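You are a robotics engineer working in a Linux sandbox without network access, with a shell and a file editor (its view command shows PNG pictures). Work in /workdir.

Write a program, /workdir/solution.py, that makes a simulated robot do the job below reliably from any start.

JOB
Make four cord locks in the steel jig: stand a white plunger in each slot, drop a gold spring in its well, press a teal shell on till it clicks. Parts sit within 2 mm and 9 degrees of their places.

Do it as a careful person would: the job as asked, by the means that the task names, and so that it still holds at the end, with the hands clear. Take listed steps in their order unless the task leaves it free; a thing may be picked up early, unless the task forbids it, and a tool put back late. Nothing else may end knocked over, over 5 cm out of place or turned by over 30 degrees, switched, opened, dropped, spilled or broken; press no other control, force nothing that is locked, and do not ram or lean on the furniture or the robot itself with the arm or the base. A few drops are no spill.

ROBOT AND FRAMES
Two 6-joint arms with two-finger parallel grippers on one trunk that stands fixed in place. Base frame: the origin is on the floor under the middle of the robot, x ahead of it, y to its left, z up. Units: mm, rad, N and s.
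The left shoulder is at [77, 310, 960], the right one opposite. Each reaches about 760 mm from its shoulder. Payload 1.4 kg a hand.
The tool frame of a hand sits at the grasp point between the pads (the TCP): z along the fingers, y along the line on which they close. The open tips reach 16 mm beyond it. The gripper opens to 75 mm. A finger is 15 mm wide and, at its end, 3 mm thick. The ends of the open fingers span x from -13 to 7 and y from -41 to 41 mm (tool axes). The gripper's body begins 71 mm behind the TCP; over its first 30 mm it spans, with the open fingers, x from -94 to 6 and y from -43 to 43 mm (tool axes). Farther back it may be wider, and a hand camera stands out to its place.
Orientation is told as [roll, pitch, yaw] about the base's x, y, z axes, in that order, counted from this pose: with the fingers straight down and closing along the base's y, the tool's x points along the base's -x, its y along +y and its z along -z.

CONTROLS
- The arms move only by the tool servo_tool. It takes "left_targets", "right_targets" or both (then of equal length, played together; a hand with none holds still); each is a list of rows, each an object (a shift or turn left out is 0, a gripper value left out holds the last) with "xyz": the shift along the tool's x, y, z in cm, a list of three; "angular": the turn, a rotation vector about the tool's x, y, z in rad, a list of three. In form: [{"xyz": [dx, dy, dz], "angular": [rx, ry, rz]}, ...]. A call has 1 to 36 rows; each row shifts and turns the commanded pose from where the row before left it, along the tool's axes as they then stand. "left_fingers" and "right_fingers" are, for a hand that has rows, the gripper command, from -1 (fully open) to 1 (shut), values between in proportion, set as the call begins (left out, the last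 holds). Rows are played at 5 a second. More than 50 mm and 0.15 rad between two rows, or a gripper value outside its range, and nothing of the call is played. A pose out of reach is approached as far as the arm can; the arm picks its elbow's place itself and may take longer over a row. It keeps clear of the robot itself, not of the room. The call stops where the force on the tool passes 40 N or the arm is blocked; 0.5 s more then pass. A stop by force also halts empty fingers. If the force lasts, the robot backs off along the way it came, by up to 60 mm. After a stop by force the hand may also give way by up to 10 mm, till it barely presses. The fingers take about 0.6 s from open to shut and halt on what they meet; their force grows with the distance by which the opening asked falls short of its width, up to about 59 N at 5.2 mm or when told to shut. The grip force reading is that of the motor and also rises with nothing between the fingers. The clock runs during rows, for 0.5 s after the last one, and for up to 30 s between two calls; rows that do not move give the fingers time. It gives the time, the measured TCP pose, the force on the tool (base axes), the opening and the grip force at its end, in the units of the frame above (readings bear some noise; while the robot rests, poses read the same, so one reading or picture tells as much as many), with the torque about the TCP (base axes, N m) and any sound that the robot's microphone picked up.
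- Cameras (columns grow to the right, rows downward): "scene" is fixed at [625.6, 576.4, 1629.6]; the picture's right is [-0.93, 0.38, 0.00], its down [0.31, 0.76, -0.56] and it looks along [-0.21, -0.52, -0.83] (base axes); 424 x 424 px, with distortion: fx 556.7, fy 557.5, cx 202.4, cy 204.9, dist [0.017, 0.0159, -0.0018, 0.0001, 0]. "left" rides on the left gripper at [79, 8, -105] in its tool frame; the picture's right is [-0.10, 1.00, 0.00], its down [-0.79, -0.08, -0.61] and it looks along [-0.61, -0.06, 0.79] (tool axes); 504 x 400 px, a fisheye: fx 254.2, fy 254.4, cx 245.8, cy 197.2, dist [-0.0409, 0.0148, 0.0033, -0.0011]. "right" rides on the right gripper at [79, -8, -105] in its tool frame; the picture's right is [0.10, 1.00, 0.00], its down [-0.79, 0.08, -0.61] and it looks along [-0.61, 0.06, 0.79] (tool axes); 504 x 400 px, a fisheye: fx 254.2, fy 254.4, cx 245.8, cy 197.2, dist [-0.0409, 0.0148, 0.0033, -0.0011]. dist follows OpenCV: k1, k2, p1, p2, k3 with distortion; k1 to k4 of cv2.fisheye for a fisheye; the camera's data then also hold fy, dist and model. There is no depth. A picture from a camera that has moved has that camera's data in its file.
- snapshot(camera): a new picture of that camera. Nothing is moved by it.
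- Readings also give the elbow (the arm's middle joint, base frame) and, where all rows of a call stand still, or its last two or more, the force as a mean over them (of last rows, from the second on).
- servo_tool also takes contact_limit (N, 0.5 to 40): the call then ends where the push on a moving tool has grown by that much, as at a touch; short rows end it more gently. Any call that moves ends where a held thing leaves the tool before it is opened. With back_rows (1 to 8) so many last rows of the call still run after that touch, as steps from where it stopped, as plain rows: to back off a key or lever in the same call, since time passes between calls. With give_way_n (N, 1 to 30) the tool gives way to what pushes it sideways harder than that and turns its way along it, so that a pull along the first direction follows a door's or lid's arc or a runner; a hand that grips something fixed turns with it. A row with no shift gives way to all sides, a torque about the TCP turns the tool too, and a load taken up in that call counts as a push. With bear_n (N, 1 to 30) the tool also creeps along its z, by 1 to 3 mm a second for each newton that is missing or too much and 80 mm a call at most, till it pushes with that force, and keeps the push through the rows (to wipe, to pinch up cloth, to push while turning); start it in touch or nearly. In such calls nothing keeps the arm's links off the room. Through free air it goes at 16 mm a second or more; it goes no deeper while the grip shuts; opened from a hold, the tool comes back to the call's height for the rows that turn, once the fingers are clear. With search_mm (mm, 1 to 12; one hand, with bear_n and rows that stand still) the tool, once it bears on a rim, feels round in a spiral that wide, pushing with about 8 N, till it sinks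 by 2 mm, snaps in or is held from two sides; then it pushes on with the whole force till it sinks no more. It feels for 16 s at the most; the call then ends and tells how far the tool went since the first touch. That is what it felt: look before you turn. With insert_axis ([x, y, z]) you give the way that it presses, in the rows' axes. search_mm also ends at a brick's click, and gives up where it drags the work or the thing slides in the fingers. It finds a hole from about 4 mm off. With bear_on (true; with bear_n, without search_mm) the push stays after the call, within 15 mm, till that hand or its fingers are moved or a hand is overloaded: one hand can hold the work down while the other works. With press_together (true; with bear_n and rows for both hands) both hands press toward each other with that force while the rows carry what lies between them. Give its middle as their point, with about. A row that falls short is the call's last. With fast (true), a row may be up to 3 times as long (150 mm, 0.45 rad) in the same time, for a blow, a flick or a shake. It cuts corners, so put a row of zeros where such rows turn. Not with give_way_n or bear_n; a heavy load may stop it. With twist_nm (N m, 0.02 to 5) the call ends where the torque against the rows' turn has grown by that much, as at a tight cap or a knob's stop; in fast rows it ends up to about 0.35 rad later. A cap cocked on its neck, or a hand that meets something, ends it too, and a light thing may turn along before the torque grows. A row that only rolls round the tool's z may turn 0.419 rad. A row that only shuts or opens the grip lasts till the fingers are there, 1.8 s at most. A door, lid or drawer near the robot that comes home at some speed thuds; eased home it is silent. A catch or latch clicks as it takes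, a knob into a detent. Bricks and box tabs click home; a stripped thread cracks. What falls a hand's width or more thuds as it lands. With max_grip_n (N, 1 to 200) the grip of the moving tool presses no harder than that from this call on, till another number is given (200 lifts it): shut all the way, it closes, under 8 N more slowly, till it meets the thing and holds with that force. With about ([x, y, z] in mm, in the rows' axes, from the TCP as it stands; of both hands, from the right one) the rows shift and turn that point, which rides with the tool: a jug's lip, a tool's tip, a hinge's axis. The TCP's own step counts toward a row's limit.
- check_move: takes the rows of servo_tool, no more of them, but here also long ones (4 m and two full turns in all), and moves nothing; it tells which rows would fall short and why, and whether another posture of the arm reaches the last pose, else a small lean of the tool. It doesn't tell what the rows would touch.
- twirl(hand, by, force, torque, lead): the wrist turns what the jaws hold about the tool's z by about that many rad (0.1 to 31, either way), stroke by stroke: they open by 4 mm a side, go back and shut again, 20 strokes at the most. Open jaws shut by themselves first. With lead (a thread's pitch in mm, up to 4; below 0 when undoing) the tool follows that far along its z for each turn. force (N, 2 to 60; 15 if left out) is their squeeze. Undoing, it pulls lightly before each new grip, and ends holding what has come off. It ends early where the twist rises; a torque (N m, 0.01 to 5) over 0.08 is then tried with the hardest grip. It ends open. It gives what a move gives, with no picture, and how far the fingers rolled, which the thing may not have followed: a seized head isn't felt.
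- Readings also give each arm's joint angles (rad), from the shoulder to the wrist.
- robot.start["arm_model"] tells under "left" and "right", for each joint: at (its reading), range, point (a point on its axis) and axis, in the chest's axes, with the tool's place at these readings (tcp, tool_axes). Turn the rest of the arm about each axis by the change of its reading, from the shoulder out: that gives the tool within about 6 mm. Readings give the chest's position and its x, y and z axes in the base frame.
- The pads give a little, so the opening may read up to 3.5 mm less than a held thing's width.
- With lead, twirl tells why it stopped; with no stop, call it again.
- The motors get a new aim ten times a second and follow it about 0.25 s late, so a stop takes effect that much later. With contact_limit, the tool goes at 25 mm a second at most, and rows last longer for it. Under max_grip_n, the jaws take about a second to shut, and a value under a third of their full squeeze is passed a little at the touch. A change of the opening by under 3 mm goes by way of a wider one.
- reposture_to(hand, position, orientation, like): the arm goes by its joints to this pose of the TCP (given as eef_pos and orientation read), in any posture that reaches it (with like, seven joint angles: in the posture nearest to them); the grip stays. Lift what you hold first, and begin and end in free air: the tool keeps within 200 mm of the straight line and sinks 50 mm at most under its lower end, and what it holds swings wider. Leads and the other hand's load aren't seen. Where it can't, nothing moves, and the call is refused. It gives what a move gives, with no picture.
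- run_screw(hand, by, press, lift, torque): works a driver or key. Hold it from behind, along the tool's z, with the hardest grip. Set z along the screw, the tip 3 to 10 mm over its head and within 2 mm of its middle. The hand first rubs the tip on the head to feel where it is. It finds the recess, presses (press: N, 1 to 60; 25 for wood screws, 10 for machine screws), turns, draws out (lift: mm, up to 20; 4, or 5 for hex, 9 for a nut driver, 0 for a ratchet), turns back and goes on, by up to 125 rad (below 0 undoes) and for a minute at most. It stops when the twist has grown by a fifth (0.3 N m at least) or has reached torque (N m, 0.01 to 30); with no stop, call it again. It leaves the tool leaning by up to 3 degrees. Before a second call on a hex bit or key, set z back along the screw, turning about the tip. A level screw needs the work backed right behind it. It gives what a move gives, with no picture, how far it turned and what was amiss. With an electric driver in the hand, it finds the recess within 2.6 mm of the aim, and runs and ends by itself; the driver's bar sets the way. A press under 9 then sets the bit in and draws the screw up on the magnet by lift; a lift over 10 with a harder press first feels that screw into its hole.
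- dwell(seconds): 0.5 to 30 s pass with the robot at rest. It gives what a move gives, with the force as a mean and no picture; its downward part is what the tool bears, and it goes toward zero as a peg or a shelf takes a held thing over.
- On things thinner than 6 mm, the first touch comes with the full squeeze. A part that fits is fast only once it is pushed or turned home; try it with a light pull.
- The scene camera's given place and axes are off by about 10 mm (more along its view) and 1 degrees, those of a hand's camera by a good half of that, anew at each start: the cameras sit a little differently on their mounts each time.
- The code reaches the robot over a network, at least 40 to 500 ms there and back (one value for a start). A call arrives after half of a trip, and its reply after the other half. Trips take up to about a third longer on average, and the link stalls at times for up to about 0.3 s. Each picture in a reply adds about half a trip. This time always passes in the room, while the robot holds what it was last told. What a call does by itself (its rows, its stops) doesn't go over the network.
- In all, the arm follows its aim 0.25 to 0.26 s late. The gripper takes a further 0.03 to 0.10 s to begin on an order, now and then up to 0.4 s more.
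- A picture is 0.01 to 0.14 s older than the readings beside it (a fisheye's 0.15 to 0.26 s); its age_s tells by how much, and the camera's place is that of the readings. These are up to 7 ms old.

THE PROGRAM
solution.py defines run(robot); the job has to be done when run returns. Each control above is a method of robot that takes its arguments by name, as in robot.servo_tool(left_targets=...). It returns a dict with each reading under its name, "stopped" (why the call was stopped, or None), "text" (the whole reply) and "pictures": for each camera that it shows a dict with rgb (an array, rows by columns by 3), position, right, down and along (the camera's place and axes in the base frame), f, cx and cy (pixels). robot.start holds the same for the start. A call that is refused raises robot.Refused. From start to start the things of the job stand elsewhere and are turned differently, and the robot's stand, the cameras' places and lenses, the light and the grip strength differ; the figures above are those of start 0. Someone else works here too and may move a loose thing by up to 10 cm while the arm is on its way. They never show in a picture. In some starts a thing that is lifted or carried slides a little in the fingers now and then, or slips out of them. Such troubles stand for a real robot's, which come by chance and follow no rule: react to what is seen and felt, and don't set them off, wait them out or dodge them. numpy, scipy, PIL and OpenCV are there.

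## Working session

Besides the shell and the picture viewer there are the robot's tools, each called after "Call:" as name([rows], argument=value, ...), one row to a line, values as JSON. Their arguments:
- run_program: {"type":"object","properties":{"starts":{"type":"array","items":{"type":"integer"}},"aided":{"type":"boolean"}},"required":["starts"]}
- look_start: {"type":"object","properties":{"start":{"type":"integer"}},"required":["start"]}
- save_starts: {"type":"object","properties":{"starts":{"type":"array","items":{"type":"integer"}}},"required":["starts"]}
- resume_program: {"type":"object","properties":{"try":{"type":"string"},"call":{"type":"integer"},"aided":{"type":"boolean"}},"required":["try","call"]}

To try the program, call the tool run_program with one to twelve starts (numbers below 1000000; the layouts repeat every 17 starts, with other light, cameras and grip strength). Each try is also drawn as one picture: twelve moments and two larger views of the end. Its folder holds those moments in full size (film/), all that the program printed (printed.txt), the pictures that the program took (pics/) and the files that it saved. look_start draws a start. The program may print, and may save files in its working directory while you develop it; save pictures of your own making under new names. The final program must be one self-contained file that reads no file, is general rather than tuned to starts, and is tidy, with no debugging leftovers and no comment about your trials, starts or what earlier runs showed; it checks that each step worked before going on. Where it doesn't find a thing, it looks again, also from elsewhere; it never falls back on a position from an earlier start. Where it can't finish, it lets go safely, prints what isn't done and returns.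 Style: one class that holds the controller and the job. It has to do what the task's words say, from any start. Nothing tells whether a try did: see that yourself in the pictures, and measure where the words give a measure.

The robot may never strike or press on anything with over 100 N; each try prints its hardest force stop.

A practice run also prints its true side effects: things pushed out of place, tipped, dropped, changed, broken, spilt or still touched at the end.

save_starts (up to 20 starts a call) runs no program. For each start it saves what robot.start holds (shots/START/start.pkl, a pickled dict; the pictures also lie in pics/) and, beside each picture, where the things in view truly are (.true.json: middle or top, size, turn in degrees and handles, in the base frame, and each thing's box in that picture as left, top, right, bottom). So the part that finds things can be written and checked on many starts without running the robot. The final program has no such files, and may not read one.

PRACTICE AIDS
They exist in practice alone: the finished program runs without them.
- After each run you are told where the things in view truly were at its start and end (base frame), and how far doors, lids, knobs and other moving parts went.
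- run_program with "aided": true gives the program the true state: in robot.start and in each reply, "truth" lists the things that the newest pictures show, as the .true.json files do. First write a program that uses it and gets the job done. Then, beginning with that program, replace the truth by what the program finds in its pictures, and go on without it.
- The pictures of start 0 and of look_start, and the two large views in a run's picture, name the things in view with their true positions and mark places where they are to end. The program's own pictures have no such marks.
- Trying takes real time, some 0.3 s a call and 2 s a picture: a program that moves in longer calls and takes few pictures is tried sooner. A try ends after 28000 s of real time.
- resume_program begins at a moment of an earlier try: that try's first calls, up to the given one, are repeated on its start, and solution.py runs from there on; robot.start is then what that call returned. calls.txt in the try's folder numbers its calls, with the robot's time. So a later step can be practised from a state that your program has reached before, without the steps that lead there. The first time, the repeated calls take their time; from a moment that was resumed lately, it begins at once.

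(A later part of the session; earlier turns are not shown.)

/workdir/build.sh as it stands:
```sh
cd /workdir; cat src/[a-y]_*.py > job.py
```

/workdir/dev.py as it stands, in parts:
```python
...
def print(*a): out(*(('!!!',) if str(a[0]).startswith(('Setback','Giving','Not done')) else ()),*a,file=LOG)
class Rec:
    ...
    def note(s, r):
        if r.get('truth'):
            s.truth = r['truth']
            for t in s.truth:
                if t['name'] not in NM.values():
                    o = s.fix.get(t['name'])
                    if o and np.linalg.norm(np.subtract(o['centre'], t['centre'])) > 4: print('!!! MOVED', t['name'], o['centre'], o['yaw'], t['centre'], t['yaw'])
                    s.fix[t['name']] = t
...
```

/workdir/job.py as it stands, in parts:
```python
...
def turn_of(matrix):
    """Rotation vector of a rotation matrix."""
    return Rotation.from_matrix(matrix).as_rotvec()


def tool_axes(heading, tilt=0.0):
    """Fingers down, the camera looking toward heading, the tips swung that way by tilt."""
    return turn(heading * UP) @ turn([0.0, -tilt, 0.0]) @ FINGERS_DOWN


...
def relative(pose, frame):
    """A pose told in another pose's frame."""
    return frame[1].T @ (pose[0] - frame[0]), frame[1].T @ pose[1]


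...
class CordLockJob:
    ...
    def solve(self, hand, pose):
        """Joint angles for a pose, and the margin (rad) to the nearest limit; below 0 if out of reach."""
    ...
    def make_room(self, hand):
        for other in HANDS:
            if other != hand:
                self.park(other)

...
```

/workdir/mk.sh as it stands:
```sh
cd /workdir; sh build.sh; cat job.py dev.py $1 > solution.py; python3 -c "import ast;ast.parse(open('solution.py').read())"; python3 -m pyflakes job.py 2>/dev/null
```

```bash
cd /workdir; cat t25.py; cat runs/017_start47/dev.txt | cut -c1-200 | head -24; cat lay3.py | head -30
```

```text
from reach import *
def prep(s):
    J,T=layout(s); J.clutter=np.zeros((CHART,2*CHART),np.float32)
    for n,t in T.items():
        if n.startswith('finished') or n.startswith('lidded') or n.startswith('ink'):
            x,y=np.int32(t['centre'][:2]); r=25 if n[0]=='f' else 55; J.clutter[x-r:x+r,y+CHART-r:y+CHART+r]=40 if n[0]!='l' else 70
    return J
def landed(J,name,g,pose):
    c,A=compose(pose,g.hold); e=Rotation.from_matrix(A).as_euler('ZXY'); return SimpleNamespace(name=name,pocket=None,trial=J.settle(name,np.r_[c,e]))
def chain(J,name,slots,stray=None):
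    o=''
    for k in range(6):
        parts=([stray] if stray else [])+[SimpleNamespace(name=name,pocket=p) for p in J.stock[name]]
        try: part,g,sl,goal=J.plan(parts,slots)
        except Setback as e: return o+'X',None
        o+=f"{g.hand[0]}{'E' if g.endwise else ''}{np.degrees(g.tilt):.0f}"+('n' if g.opening-g.span<10 else '')
        if part.pocket is not None: J.stock[name].remove(part.pocket)
        if sl is not None:
            c=g.cost+J.stance(name,g.hand,g.endwise,g.tilt,sl)[0]
            return o+(f'({c:.1f})' if c>0.8 else ''),sl
        stray=landed(J,name,g,goal); o+='>'
    return o+'LOOP',None
if __name__=='__main__':
  import warnings; warnings.simplefilter('ignore')
  for s in map(int,sys.argv[1:]):
    J=prep(s); o=''; t0=time.time(); J.chart_relief(); n=len(J.free_spots())
    for k,name in enumerate(PARTS):
        slots=[0,1,2,3]; o+=' |'
        while slots:
            a,sl=chain(J,name,slots); o+=' '+a
            if sl is None: break
            slots.remove(sl); J.stages[sl]+=1
    print(s,n,o,round(time.time()-t0),flush=True)
    1 r t 3.5 [259.0, -460.5, 980.6] F [1.0, -0.2, -0.9] op 75.0 0.0  
    2 l t 5.7 [299.6, 279.8, 900.5] F [2.0, -0.7, 0.6] op 12.4 0.0  
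    4 l t 8.2 [400.5, 199.1, 880.2] F [-2.3, 1.1, -0.7] op 12.4 0.1  
    6 l t 10.8 [329.6, 60.5, 881.2] F [-0.6, 2.5, 0.0] op 12.4 0.0  
    8 l t 14.1 [259.4, 59.4, 900.1] F [0.9, -2.2, 0.5] op 12.4 0.1  
  look 0 l None jig:0.97/0.6 plu:0.98/0.9 spr:0.95/0.3 1.5s 
  look 3 l None jig:0.98/1.4 plu:0.90/1.1 spr:0.96/0.4 0.6s 
  look 5 l None plu:0.99/1.4 0.5s 
  look 7 l None plu:0.99/1.9 spr:0.94/2.3 she:0.99/1.1 0.6s 
  look 9 l None jig:0.91/1.4 spr:0.97/2.2 plu:0.98/1.2 she:0.98/1.0 0.2s 
    10 l t 21.9 [279.5, 467.4, 983.4] F [0.1, 1.3, -1.4] op 12.4 0.0  
    11 r t 24.7 [299.4, -280.8, 899.8] F [1.2, 0.1, 0.3] op 12.3 0.1  
    13 r t 27.2 [399.5, -199.9, 880.7] F [-1.6, 0.0, 0.6] op 12.3 0.0  
    15 r t 29.8 [330.5, -60.4, 880.4] F [-1.1, -1.8, 0.1] op 12.3 0.1  
    17 r t 33.1 [259.7, -59.9, 900.5] F [1.6, 0.9, -0.5] op 12.3 0.1  
  look 0 r None spr:0.13/0.3,0.94/1.0 she:0.97/0.4 plu:0.97/0.3 jig:0.94/0.8 0.2s 
  look 12 r None she:0.98/1.0 0.0s 
  look 14 r None she:0.99/1.0 0.0s 
  look 16 r None she:0.35/1.1,0.99/1.8 spr:0.97/0.7 plu:0.98/0.3 jig:0.91/0.9 0.2s 
  look 18 r None spr:0.96/0.9 she:0.98/0.9 plu:0.94/0.7 0.1s 
!!! Setback: no way is found to bring a plunger to slot 1.
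!!! Setback: no way is found to bring a plunger to slot 1.
!!! Setback: no way is found to bring a plunger to slot 1.
!!! Setback: no way is found to bring a plunger to slot 1.
from reach import *
ims=[]
for s in range(17):
    J,T=layout(s); im=np.full((330,470,3),255,np.uint8); k=0.45
    def px(p): return (int(235-(p[1])*k),int(330-(p[0])*k))
    for n,t in T.items():
        if n in('white plunger','gold spring','teal shell'): continue
        y=np.radians(t.get('yaw',0)); L,W=t.get('size',[100,80])[:2]; c=np.array((t.get('centre') or t.get('top'))[:2]); P=[c+turn(y*UP)[:2,:2]@[a*L/2,b*W/2] for a,b in((-1,-1),(1,-1),(1,1),(-1,1))]
        col=(0,0,0) if n in NM.values() else (255,0,0)
        cv2.polylines(im,[np.array([px(p) for p in P])],True,col,1); cv2.putText(im,n[:6]+str(int(t.get('foot_top_z',[0,740])[1]-740)),px(c+[0,40]),0,0.35,col)
    for h in HANDS: cv2.circle(im,px(J.arms[h].upright[0]),4,(0,150,0),-1)
    for x in (100,200,300,400,500,600): cv2.putText(im,str(x),(0,px((x,0))[1]),0,0.35,(0,0,255))
    cv2.putText(im,str(s),(440,20),0,0.6,(0,0,0)); cv2.rectangle(im,(0,0),(469,329),(0,0,0)); ims.append(im)
save('pics/m.png',grid(ims,4))
```

```bash
cd /workdir; cat reach.py | head -30; sed -i 's/lay3/lay3/' lay3.py; python3 lay3.py
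```

```text
from off import *
NM={'jig':'steel jig','plunger':'plunger holder','spring':'spring holder','shell':'shell holder'}
GRIP=np.array([1.0,0,13.0])
def layout(s):
    st=pickle.load(open(f'shots/{s}/start.pkl','rb')); J=mk(st); T={}
    for c in ('scene','left','right'):
        for t in json.load(open(f'shots/{s}/pics/000_{c}.true.json'))['things']: T[t['name']]=t
    for t in st.get('truth') or []: T.setdefault(t['name'],t)
    for n in NM:
        if NM[n] not in T: print('missing',s,n); T[NM[n]]={'centre':[300,150,749],'yaw':-90}
    for n in NM: J.state[FIXTURE_STATE[n]]=[*T[NM[n]]['centre'][:2],np.radians(T[NM[n]]['yaw'])]
    return J,T
def mint(J,h,p,ys):
    for t in range(0,46,3):
        for y in ys:
            R=tool_axes(y,np.radians(t))
            if all(J.solve(h,(p+z*UP-R@GRIP,R))[1]>0.0 for z in (0,25)): return t
    return 99
if __name__=='__main__':
  for s in range(10,17):
    J,T=layout(s); print('layout',s)
    for h in HANDS:
        o=''
        for n,z in (('jig',18),('plunger',8),('shell',11)):
            y=J.state[FIXTURE_STATE[n]][2]
            for g,d in (('T',0),('L',np.pi/2)): o+=f' {n[:3]}{g}:'+','.join('%2d'%mint(J,h,J.seat(n,i,z),[y+d,y+d+np.pi]) for i in range(4))
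        for n in ('jig','spring'): o+=f' {n[:3]}*:'+','.join('%2d'%mint(J,h,J.seat(n,i,15),np.arange(0,6.28,0.26)) for i in range(4))
        print(' ',h[0],o.replace('99','--'))
missing 10 plunger
```

View /workdir/pics/m.png

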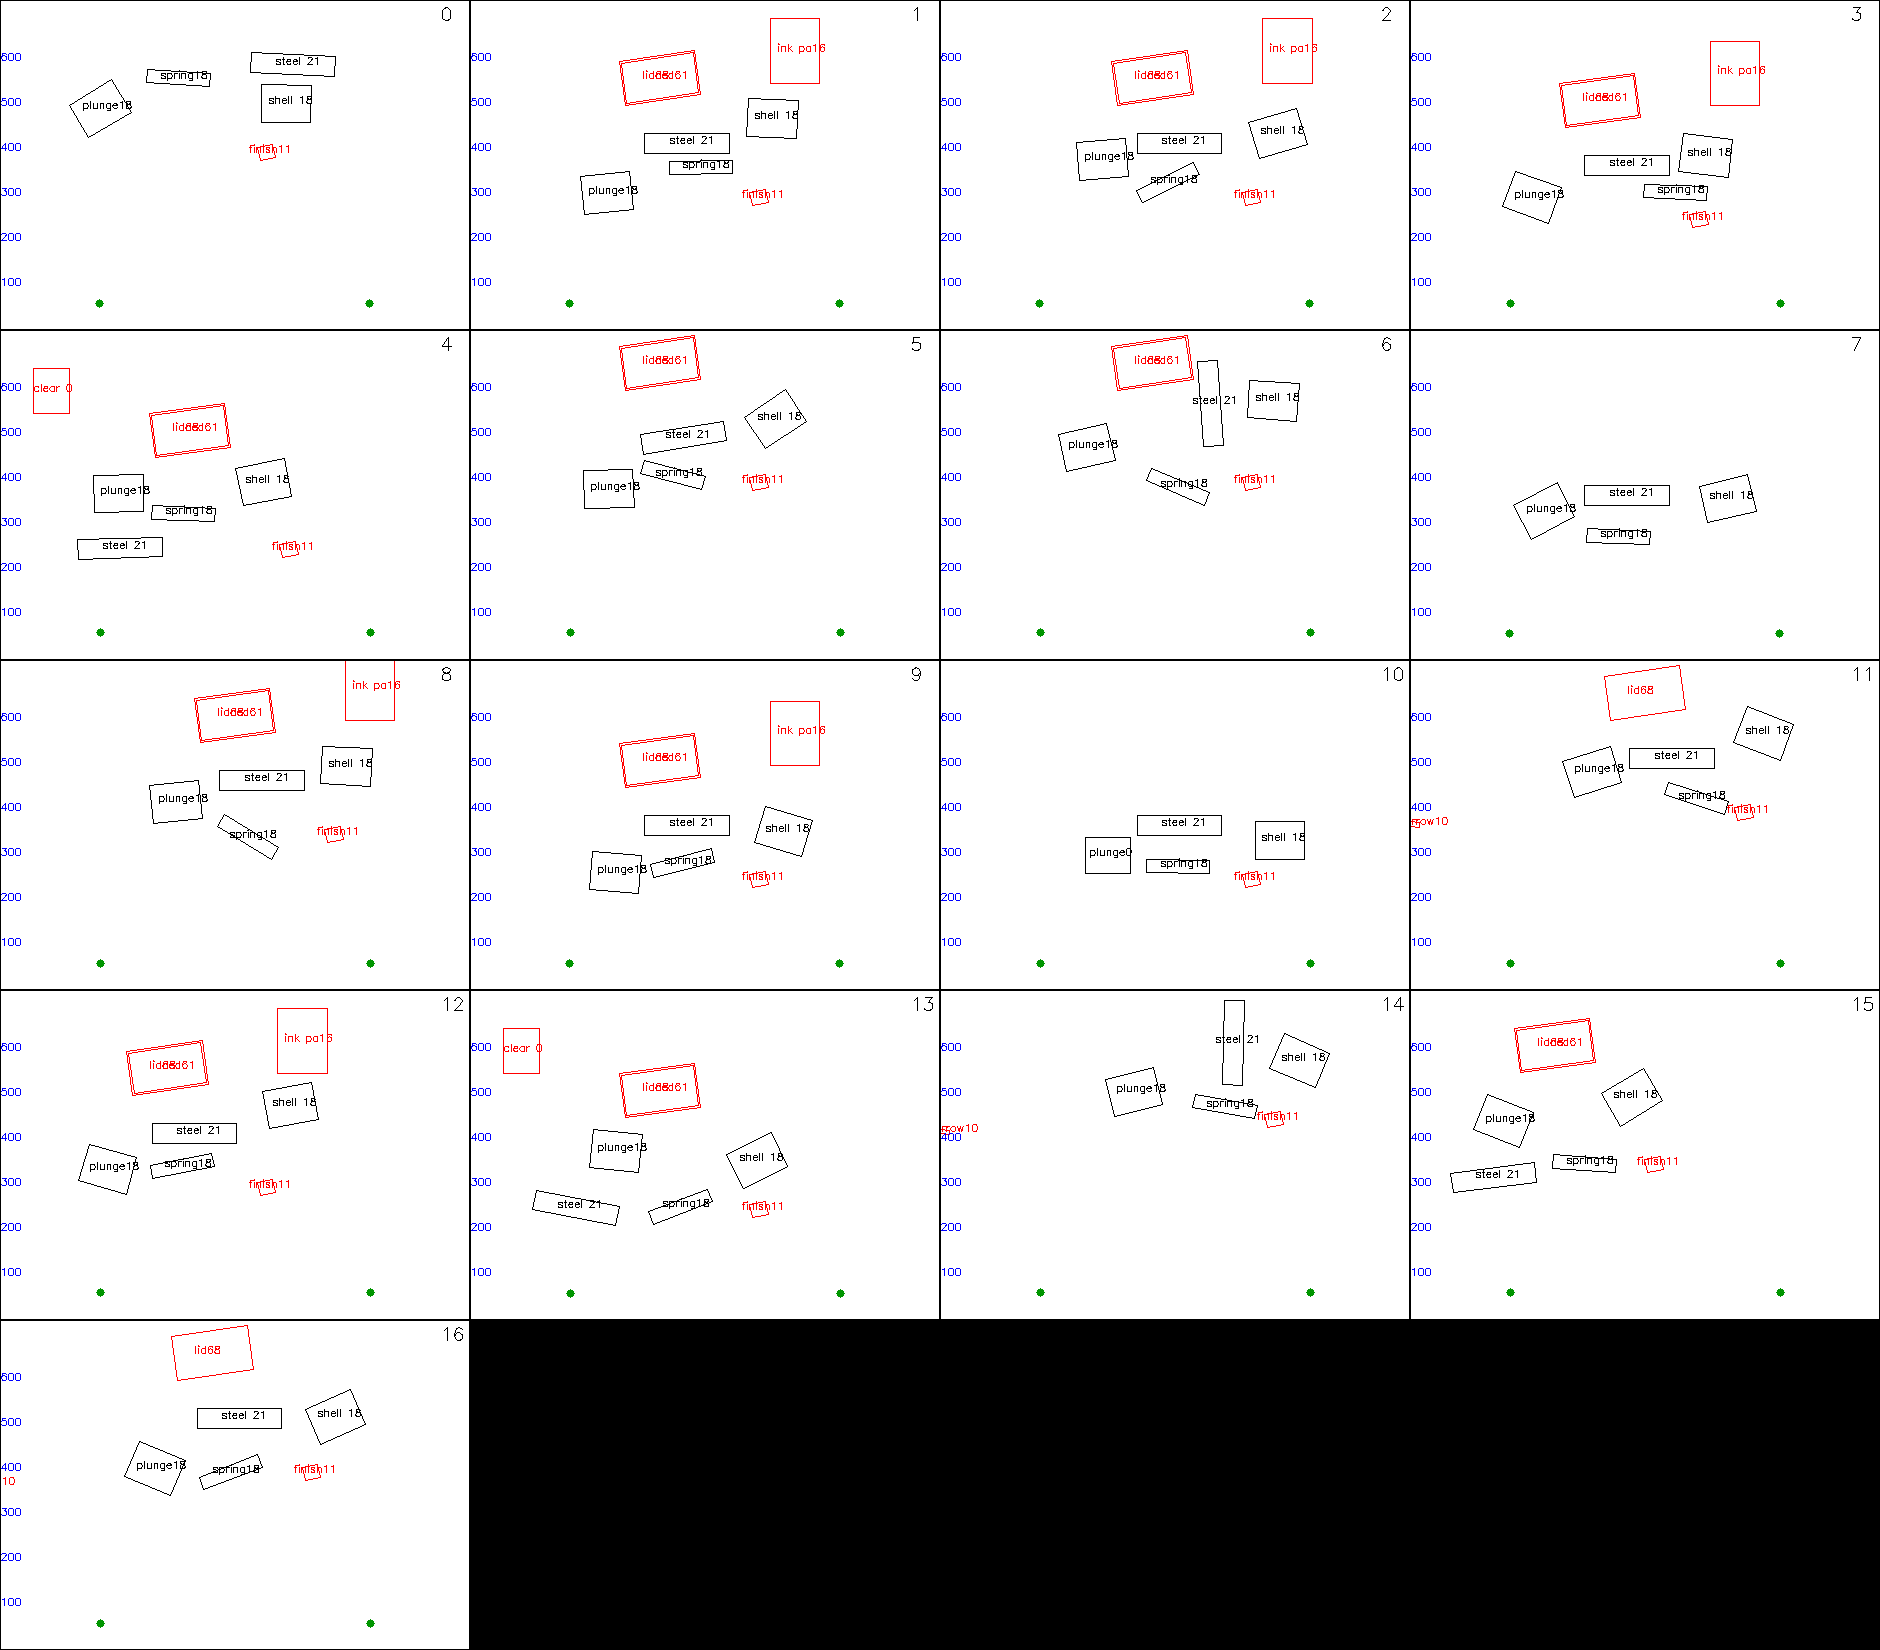

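```bash
cd /workdir; grep -rh "stopped in" runs/*/dev.txt runs/*/printed.txt | sed 's/.*stopped in row [0-9]* //' | sed 's/[0-9]\+/N/g' | cut -c1-150 | sort | uniq -c; grep -rl "check_move" *.py runs/*/solution.py | head; grep -rh "fall short\|fell short\|falls short" runs/*/*.txt | cut -c1-260 | head -8; ls runs | tr '\n' ' '
```

```text
      5 (left hand): the force on the tool passed its limit at N N (the readings are from after the stop); the commanded pose is now the measured one
      7 (left hand): the force on the tool passed its limit at N N (the readings are from after the stop); the commanded pose is now the measured one 
      4 (left hand): the force on the tool passed its limit at N N (the readings are from after the stop); the commanded pose is now the measured one.
      1 (left hand): the held thing left the tool; the commanded pose is now the measured one 
      1 (left hand): the held thing left the tool; the commanded pose is now the measured one thud
      1 (right hand): the force on the tool passed its limit at N N (the readings are from after the stop); the commanded pose is now the measured one
      1 (right hand): the force on the tool passed its limit at N N (the readings are from after the stop); the commanded pose is now the measured one 
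      1 (right hand): the held thing left the tool; the commanded pose is now the measured one
      2 (right hand): the held thing left the tool; the commanded pose is now the measured one 
runs/013_start11/solution.py
CHK {'stopped': None, 'text': "left hand would fall short: row 1 (row 1: the arm would meet the robot's body; short by 88.0 mm and 0.035 rad; no clear posture reaches the last pose from here)", 'left hand would fall short': "row 1 (row 1: the arm would meet th
003_start1 004_start1 005_start1 006_start3 006_start8 007_start3 007_start8 008_start1 008_start3 009_start1 009_start11 009_start12 009_start14 009_start16 009_start2 009_start3 009_start4 009_start5 009_start7 009_start8 009_start9 010_start19 010_start20 010_start21 010_start24 010_start25 010_start26 010_start27 010_start28 010_start29 010_start30 010_start32 010_start33 011_start32 012_start35 012_start36 012_start38 012_start41 012_start42 012_start46 013_start11 014_start8 016_start18 017_start17 017_start23 017_start31 017_start44 017_start47 017_start49 017_start55 
```

```bash
cd /workdir; grep -h -B6 "^CHK" runs/013_start11/*.txt | cut -c1-330 | head -30; grep -n -B8 -A3 check_move runs/013_start11/solution.py | cut -c1-220
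```

```text
  look 16 r None spr:0.96/1.4 jig:0.85/1.0 0.7s 
  look 18 r None plu:0.97/0.6 jig:0.89/0.7 spr:0.92/0.5 0.9s 
    19 r t 45.6 [471.2, -199.3, 904.7] F [-3.3, 0.2, -0.6] op 12.1 0.1  
  look 20 r None jig:0.92/1.7 spr:0.97/0.8 plu:0.95/0.5 she:0.98/1.2 0.8s 
    21 r t 49.6 [262.4, -459.8, 980.2] F [-2.4, 1.5, -2.5] op 12.1 0.0  
    22 l t 52.1 [300.4, 309.6, 900.0] F [1.2, 1.4, 0.1] op 12.2 0.1  
CHK {'stopped': None, 'text': 'every row is in reach', 'every row is in reach': '', 'truth': [{'name': 'steel jig', 'centre': [515.0, -60.0, 750.0], 'size': [188.0, 44.0, 21.0], 'yaw': -90.0, 'tilt': 0, 'foot_top_z': [740.0, 761.0]}, {'name': 'white plunger', 'centre': [453.0, 138.0, 762.0], 'size': [26.0, 6.0, 19.0], 'yaw': -72
CHK {'stopped': None, 'text': "left hand would fall short: row 1 (row 1: the arm would meet the robot's body; short by 88.0 mm and 0.035 rad; no clear posture reaches the last pose from here)", 'left hand would fall short': "row 1 (row 1: the arm would meet the robot's body; short by 88.0 mm and 0.035 rad; no clear posture reach
1232-    try: go(J, r)
1233-    except Exception: print(traceback.format_exc())
1234-    finally:
1235-        print('END stages', J.stages, 'calls', len(r.log)); out('END stages', J.stages, 'calls', len(r.log))
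1236-        pickle.dump(r.log, open('log.pkl', 'wb')); pickle.dump(J.notes, open('notes.pkl', 'wb'))
1237-def go(J,r):
1238-    J.survey(); h='left'; J.make_room(h); R=r.r
1239-    def chk(h,pose):
1240:        s,a=relative(pose,J.arms[h].command); return R.check_move(**{h+'_targets':[{'xyz':(s/10).tolist(),'angular':turn_of(a).tolist()}]})
1241-    J.go(h,(np.array([300,310,900.]),tool_axes(0,0.1)))
1242-    for p in ([300,300,800],[150,310,860]):
1243-        q=chk(h,(np.array(p,float),tool_axes(0,0.17))); print('CHK',{k:v for k,v in q.items() if not k.startswith(('left_','right_','chest'))})
```

```bash
cd /workdir; cat > x8.py <<'E'
import re
def go(J,r):
    h='left'; R=r.r; J.make_room(h); J.go(h,(np.array([330,310,900.]),tool_axes(0,0.1)),opening=20); res=[]
    def chk(poses):
        rows=[];a=J.arms[h].command
        for b in poses:
            s,t=relative(b,a); rows.append({'xyz':(s/10).tolist(),'angular':turn_of(t).tolist()}); a=b
        return R.check_move(**{h+'_targets':rows})['text']
    for y,hd,tilt,z in product((-60,60,150,230,310,390,470),(-2.2,-1.6,-0.8,0,0.8,1.4,1.9),(0.17,-0.58),(780,868)):
        if tilt<0 and (z>800 or y in (150,390)): continue
        A=tool_axes(hd,tilt); p=(np.array([340.,y,z]),A)
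        xs=[x for x in range(340,100,-5) if J.solve(h,(np.array([x,y,z],float),A))[1]>-0.03]
        if not xs or xs[0]<300: continue
        xs=[x for k,x in enumerate(xs) if x==xs[0]-5*k]
        t=chk([(np.array([xs[0],y,z],float),A),(np.array([xs[-1],y,z],float),A)])
        res.append((y,hd,tilt,z,xs[0],xs[-1],t)); print('CHK',y,hd,tilt,z,xs[0],xs[-1],t)
    pickle.dump(res,open('chk.pkl','wb'))
E
sed -i "s/if t\['name'\] not in NM.values():/if t['name'] not in NM.values() and t['name'] != 'cord lock shell':/" dev.py; sh mk.sh x8.py
```

```text
(no output)
```

Call:
run_program(starts=[47])

```text
start 47: the program ran to its end; ended at 20 s after 107 calls; force stops 0; side effects: none; picture: runs/018_start47/film.png
truly, at the start (base frame, mm): steel jig middle [249.0, 287.0, 750.0], turned -101.0 degrees; white plunger middle [355.0, 230.0, 762.0], turned -96.0 degrees; white plunger middle [349.0, 171.0, 762.0], turned -96.0 degrees; white plunger middle [403.0, 225.0, 762.0], turned -96.0 degrees; white plunger middle [396.0, 165.0, 762.0], turned -96.0 degrees; teal shell middle [319.0, -100.0, 763.0], turned -64.0 degrees; teal shell middle [345.0, -154.0, 763.0], turned -64.0 degrees; teal shell middle [362.0, -79.0, 763.0], turned -64.0 degrees; teal shell middle [388.0, -133.0, 763.0], turned -64.0 degrees; finished teal lock middle [245.0, -120.0, 746.0], turned -78.0 degrees; plunger holder middle [376.0, 198.0, 749.0], turned -96.0 degrees; spring holder middle [252.0, 54.0, 749.0], turned -69.0 degrees; shell holder middle [354.0, -116.0, 749.0], turned -64.0 degrees; lid middle [510.0, 100.0, 799.0], turned 98.0 degrees; lidded box for finished locks middle [510.0, 100.0, 770.0], turned 98.0 degrees; clear bag of shells middle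 [597.0, 408.0, 752.0]
truly, at the end (base frame, mm): steel jig middle [249.0, 287.0, 750.0], turned -101.0 degrees; white plunger middle [355.0, 230.0, 762.0], turned -96.0 degrees; white plunger middle [349.0, 171.0, 762.0], turned -96.0 degrees; white plunger middle [403.0, 225.0, 762.0], turned -96.0 degrees; white plunger middle [396.0, 165.0, 762.0], turned -96.0 degrees; teal shell middle [319.0, -100.0, 763.0], turned -64.0 degrees; teal shell middle [345.0, -154.0, 763.0], turned -64.0 degrees; teal shell middle [362.0, -79.0, 763.0], turned -64.0 degrees; teal shell middle [388.0, -133.0, 763.0], turned -64.0 degrees; plunger holder middle [376.0, 198.0, 749.0], turned -96.0 degrees; lid middle [510.0, 100.0, 799.0], turned 98.0 degrees; spring holder middle [252.0, 54.0, 749.0], turned -69.0 degrees; lidded box for finished locks middle [510.0, 100.0, 770.0], turned 98.0 degrees; clear bag of shells middle [597.0, 408.0, 752.0]; narrow yellow prong middle [217.0, 613.0, 745.0], turned -94.0 degrees; finished teal lock middle [245.0, -120.0, 746.0], turned -78.0 degrees
END stages [0, 0, 0, 0] calls 3
```

```bash
cd /workdir; grep '^CHK' runs/018_start47/dev.txt | sed 's/left hand would fall short: //; s/the arm would meet the robot.s body/BODY/g; s/no clear posture reaches the last pose from here/noposture/; s/every row is in reach/ok/' | cut -c1-170
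```

```text
CHK -60 -2.2 0.17 780 340 105 row 2 (row 2: BODY; short by 137.0 mm and 0.0 rad; noposture)
CHK -60 -2.2 0.17 868 340 105 row 2 (row 2: BODY; short by 78.0 mm and 0.0 rad; noposture)
CHK -60 -2.2 -0.58 780 340 105 row 2 (row 2: BODY; short by 164.0 mm and 0.0 rad; noposture)
CHK -60 -1.6 0.17 780 340 105 row 2 (row 2: BODY; short by 98.0 mm and 0.0 rad; noposture)
CHK -60 -1.6 0.17 868 340 105 row 2 (row 2: BODY; short by 73.0 mm and 0.0 rad; noposture)
CHK -60 -0.8 0.17 780 340 105 row 2 (row 2: BODY; short by 96.0 mm and 0.0 rad; noposture)
CHK -60 -0.8 0.17 868 340 105 row 2 (row 2: BODY; short by 72.0 mm and 0.0 rad; noposture)
CHK -60 0 0.17 780 340 105 row 2 (row 2: BODY; short by 80.0 mm and 0.0 rad; noposture)
CHK -60 0 0.17 868 340 105 row 2 (row 2: BODY; short by 65.0 mm and 0.0 rad; noposture)
CHK -60 0.8 0.17 780 340 165 row 2 (row 2: BODY; short by 39.0 mm and 0.0 rad; noposture)
CHK -60 0.8 0.17 868 340 165 row 2 (row 2: BODY; short by 12.0 mm and 0.0 rad; noposture)
CHK -60 0.8 -0.58 780 340 105 row 2 (row 2: BODY; short by 71.0 mm and 0.0 rad; noposture)
CHK 60 -2.2 0.17 780 340 105 row 2 (row 2: BODY; short by 137.0 mm and 0.0 rad; noposture)
CHK 60 -2.2 0.17 868 340 105 row 2 (row 2: BODY; short by 78.0 mm and 0.0 rad; noposture)
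CHK 60 -2.2 -0.58 780 340 105 row 2 (row 2: BODY; short by 164.0 mm and 0.0 rad; noposture)
CHK 60 -1.6 0.17 780 340 105 row 2 (row 2: BODY; short by 98.0 mm and 0.0 rad; noposture)
CHK 60 -1.6 0.17 868 340 105 row 2 (row 2: BODY; short by 73.0 mm and 0.0 rad; noposture)
CHK 60 -1.6 -0.58 780 340 105 row 2 (row 2: BODY; short by 106.0 mm and 0.0 rad; noposture)
CHK 60 -0.8 0.17 780 340 105 row 2 (row 2: BODY; short by 97.0 mm and 0.0 rad; noposture)
CHK 60 -0.8 0.17 868 340 105 row 2 (row 2: BODY; short by 72.0 mm and 0.0 rad; noposture)
CHK 60 0 0.17 780 340 105 row 2 (row 2: BODY; short by 79.0 mm and 0.0 rad; noposture)
CHK 60 0 0.17 868 340 105 row 2 (row 2: BODY; short by 65.0 mm and 0.0 rad; noposture)
CHK 60 0 -0.58 780 340 105 row 2 (row 2: BODY; short by 57.0 mm and 0.0 rad; noposture)
CHK 60 0.8 0.17 780 340 125 row 2 (row 2: BODY; short by 79.0 mm and 0.0 rad; noposture)
CHK 60 0.8 0.17 868 340 125 row 2 (row 2: BODY; short by 52.0 mm and 0.0 rad; noposture)
CHK 60 0.8 -0.58 780 340 105 row 2 (row 2: BODY; short by 70.0 mm and 0.0 rad; noposture)
CHK 60 1.4 -0.58 780 340 210 ok
CHK 150 -2.2 0.17 780 340 105 row 2 (row 2: BODY; short by 137.0 mm and 0.0 rad; noposture)
CHK 150 -2.2 0.17 868 340 105 row 2 (row 2: BODY; short by 78.0 mm and 0.0 rad; noposture)
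CHK 150 -1.6 0.17 780 340 105 row 2 (row 2: BODY; short by 98.0 mm and 0.0 rad; noposture)
CHK 150 -1.6 0.17 868 340 105 row 2 (row 2: BODY; short by 73.0 mm and 0.0 rad; noposture)
CHK 150 -0.8 0.17 780 340 105 row 2 (row 2: BODY; short by 97.0 mm and 0.0 rad; noposture)
CHK 150 -0.8 0.17 868 340 105 row 2 (row 2: BODY; short by 72.0 mm and 0.0 rad; noposture)
CHK 150 0 0.17 780 340 105 row 2 (row 2: BODY; short by 79.0 mm and 0.0 rad; noposture)
CHK 150 0 0.17 868 340 105 row 2 (row 2: BODY; short by 64.0 mm and 0.0 rad; noposture)
CHK 150 0.8 0.17 780 340 105 row 2 (row 2: BODY; short by 100.0 mm and 0.0 rad; noposture)
CHK 150 0.8 0.17 868 340 105 row 2 (row 2: BODY; short by 72.0 mm and 0.0 rad; noposture)
CHK 150 1.4 0.17 780 340 235 ok
CHK 150 1.4 0.17 868 340 235 ok
CHK 230 -2.2 0.17 780 340 105 row 2 (row 2: BODY; short by 137.0 mm and 0.0 rad; noposture)
CHK 230 -2.2 0.17 868 340 105 row 2 (row 2: BODY; short by 78.0 mm and 0.0 rad; noposture)
CHK 230 -2.2 -0.58 780 340 105 row 2 (row 2: BODY; short by 164.0 mm and 0.0 rad; noposture)
CHK 230 -1.6 0.17 780 340 105 row 2 (row 2: BODY; short by 98.0 mm and 0.0 rad; noposture)
CHK 230 -1.6 0.17 868 340 105 row 2 (row 2: BODY; short by 73.0 mm and 0.0 rad; noposture)
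CHK 230 -1.6 -0.58 780 340 105 row 2 (row 2: BODY; short by 106.0 mm and 0.0 rad; noposture)
CHK 230 -0.8 0.17 780 340 105 row 2 (row 2: BODY; short by 97.0 mm and 0.0 rad; noposture)
CHK 230 -0.8 0.17 868 340 105 row 2 (row 2: BODY; short by 94.0 mm and 0.0 rad; noposture)
CHK 230 -0.8 -0.58 780 340 105 row 2 (row 2: BODY; short by 71.0 mm and 0.0 rad; noposture)
CHK 230 0 0.17 780 340 105 row 2 (row 2: BODY; short by 113.0 mm and 0.0 rad; noposture)
CHK 230 0 0.17 868 340 105 row 2 (row 2: BODY; short by 107.0 mm and 0.0 rad; noposture)
CHK 230 0 -0.58 780 340 105 row 2 (row 2: BODY; short by 57.0 mm and 0.0 rad; noposture)
CHK 230 0.8 0.17 780 340 105 row 2 (row 2: BODY; short by 100.0 mm and 0.0 rad; noposture)
CHK 230 0.8 0.17 868 340 105 row 2 (row 2: BODY; short by 72.0 mm and 0.0 rad; noposture)
CHK 230 0.8 -0.58 780 340 105 row 2 (row 2: BODY; short by 70.0 mm and 0.0 rad; noposture)
CHK 230 1.4 0.17 780 340 130 row 2 (row 2: BODY; short by 78.0 mm and 0.0 rad; noposture)
CHK 230 1.4 0.17 868 340 130 row 2 (row 2: BODY; short by 47.0 mm and 0.0 rad; noposture)
CHK 230 1.4 -0.58 780 340 105 row 2 (row 2: BODY; short by 95.0 mm and 0.0 rad; noposture)
CHK 230 1.9 -0.58 780 340 180 row 2 (row 2: BODY; short by 59.0 mm and 0.0 rad; noposture)
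CHK 310 -2.2 -0.58 780 340 105 row 2 (row 2: BODY; short by 164.0 mm and 0.0 rad; noposture)
CHK 310 -1.6 0.17 780 340 140 row 2 (row 2: BODY; short by 62.0 mm and 0.0 rad; noposture)
CHK 310 -1.6 0.17 868 340 105 row 2 (row 2: BODY; short by 73.0 mm and 0.0 rad; noposture)
CHK 310 -1.6 -0.58 780 340 105 row 2 (row 2: BODY; short by 106.0 mm and 0.0 rad; noposture)
CHK 310 -0.8 0.17 780 340 135 row 2 (row 2: BODY; short by 66.0 mm and 0.0 rad; noposture)
CHK 310 -0.8 0.17 868 340 105 row 2 (row 2: BODY; short by 72.0 mm and 0.0 rad; noposture)
CHK 310 -0.8 -0.58 780 340 105 row 2 (row 2: BODY; short by 70.0 mm and 0.0 rad; noposture)
CHK 310 0 0.17 780 340 135 row 2 (row 2: BODY; short by 90.0 mm and 0.0 rad; noposture)
CHK 310 0 0.17 868 340 105 row 2 (row 2: BODY; short by 140.0 mm and 0.0 rad; noposture)
CHK 310 0 -0.58 780 340 105 row 2 (row 2: BODY; short by 57.0 mm and 0.0 rad; noposture)
CHK 310 0.8 0.17 780 340 135 row 2 (row 2: BODY; short by 69.0 mm and 0.0 rad; noposture)
CHK 310 0.8 0.17 868 340 105 row 2 (row 2: BODY; short by 83.0 mm and 0.0 rad; noposture)
CHK 310 0.8 -0.58 780 340 105 row 2 (row 2: BODY; short by 70.0 mm and 0.0 rad; noposture)
CHK 310 1.4 0.17 780 340 135 row 2 (row 2: BODY; short by 72.0 mm and 0.0 rad; noposture)
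CHK 310 1.4 0.17 868 340 105 row 2 (row 2: BODY; short by 73.0 mm and 0.0 rad; noposture)
CHK 310 1.4 -0.58 780 340 105 row 2 (row 2: BODY; short by 95.0 mm and 0.0 rad; noposture)
CHK 310 1.9 0.17 780 340 140 row 2 (row 2: BODY; short by 85.0 mm and 0.0 rad; noposture)
CHK 310 1.9 0.17 868 340 105 row 2 (row 2: BODY; short by 77.0 mm and 0.0 rad; noposture)
CHK 310 1.9 -0.58 780 340 105 row 2 (row 2: BODY; short by 134.0 mm and 0.0 rad; noposture)
CHK 390 -1.6 0.17 780 340 215 ok
CHK 390 -1.6 0.17 868 340 215 ok
CHK 390 -0.8 0.17 780 340 105 row 2 (row 2: BODY; short by 97.0 mm and 0.0 rad; noposture)
CHK 390 -0.8 0.17 868 340 105 row 2 (row 2: BODY; short by 72.0 mm and 0.0 rad; noposture)
CHK 390 0 0.17 780 340 105 row 2 (row 2: BODY; short by 100.0 mm and 0.0 rad; noposture)
CHK 390 0 0.17 868 340 105 row 2 (row 2: BODY; short by 63.0 mm and 0.0 rad; noposture)
CHK 390 0.8 0.17 780 340 105 row 2 (row 2: BODY; short by 100.0 mm and 0.0 rad; noposture)
CHK 390 0.8 0.17 868 340 105 row 2 (row 2: BODY; short by 113.0 mm and 0.0 rad; noposture)
CHK 390 1.4 0.17 780 340 105 row 2 (row 2: BODY; short by 104.0 mm and 0.0 rad; noposture)
CHK 390 1.4 0.17 868 340 105 row 2 (row 2: BODY; short by 73.0 mm and 0.0 rad; noposture)
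CHK 390 1.9 0.17 780 340 105 row 2 (row 2: BODY; short by 112.0 mm and 0.0 rad; noposture)
CHK 390 1.9 0.17 868 340 105 row 2 (row 2: BODY; short by 77.0 mm and 0.0 rad; noposture)
CHK 470 -1.6 -0.58 780 340 180 row 2 (row 2: BODY; short by 32.0 mm and 0.0 rad; noposture; it does with the tool turned by [0.017, 0.436, 0.279] rad about the base axes)
CHK 470 -0.8 0.17 780 340 105 row 2 (row 2: BODY; short by 72.0 mm and 0.0 rad; noposture)
CHK 470 -0.8 0.17 868 340 105 ok
CHK 470 -0.8 -0.58 780 340 105 row 2 (row 2: BODY; short by 68.0 mm and 0.0 rad; noposture)
CHK 470 0 0.17 780 340 105 row 2 (row 2: BODY; short by 69.0 mm and 0.0 rad; noposture; it does with the tool turned by [-0.262, 0.0, -0.052] rad about the base axes)
CHK 470 0 0.17 868 340 105 ok
CHK 470 0 -0.58 780 340 105 row 2 (row 2: BODY; short by 17.0 mm and 0.0 rad; noposture; it does with the tool turned by [-0.227, 0.0, 0.14] rad about the base axes)
CHK 470 0.8 0.17 780 340 105 row 2 (row 2: BODY; short by 66.0 mm and 0.0 rad; noposture; it does with the tool turned by [-0.175, -0.192, -0.052] rad about the base axes
CHK 470 0.8 0.17 868 340 105 ok
CHK 470 0.8 -0.58 780 340 105 ok
CHK 470 1.4 0.17 780 340 105 row 2 (row 2: BODY; short by 30.0 mm and 0.0 rad; noposture; it does with the tool turned by [-0.262, 0.052, 0.0] rad about the base axes)
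CHK 470 1.4 0.17 868 340 105 row 2 (row 2: BODY; short by 23.0 mm and 0.0 rad; noposture; it does with the tool turned by [-0.209, -0.14, -0.035] rad about the base axes)
CHK 470 1.4 -0.58 780 340 105 ok
CHK 470 1.9 0.17 780 340 105 ok
CHK 470 1.9 0.17 868 340 105 ok
CHK 470 1.9 -0.58 780 340 105 ok
```

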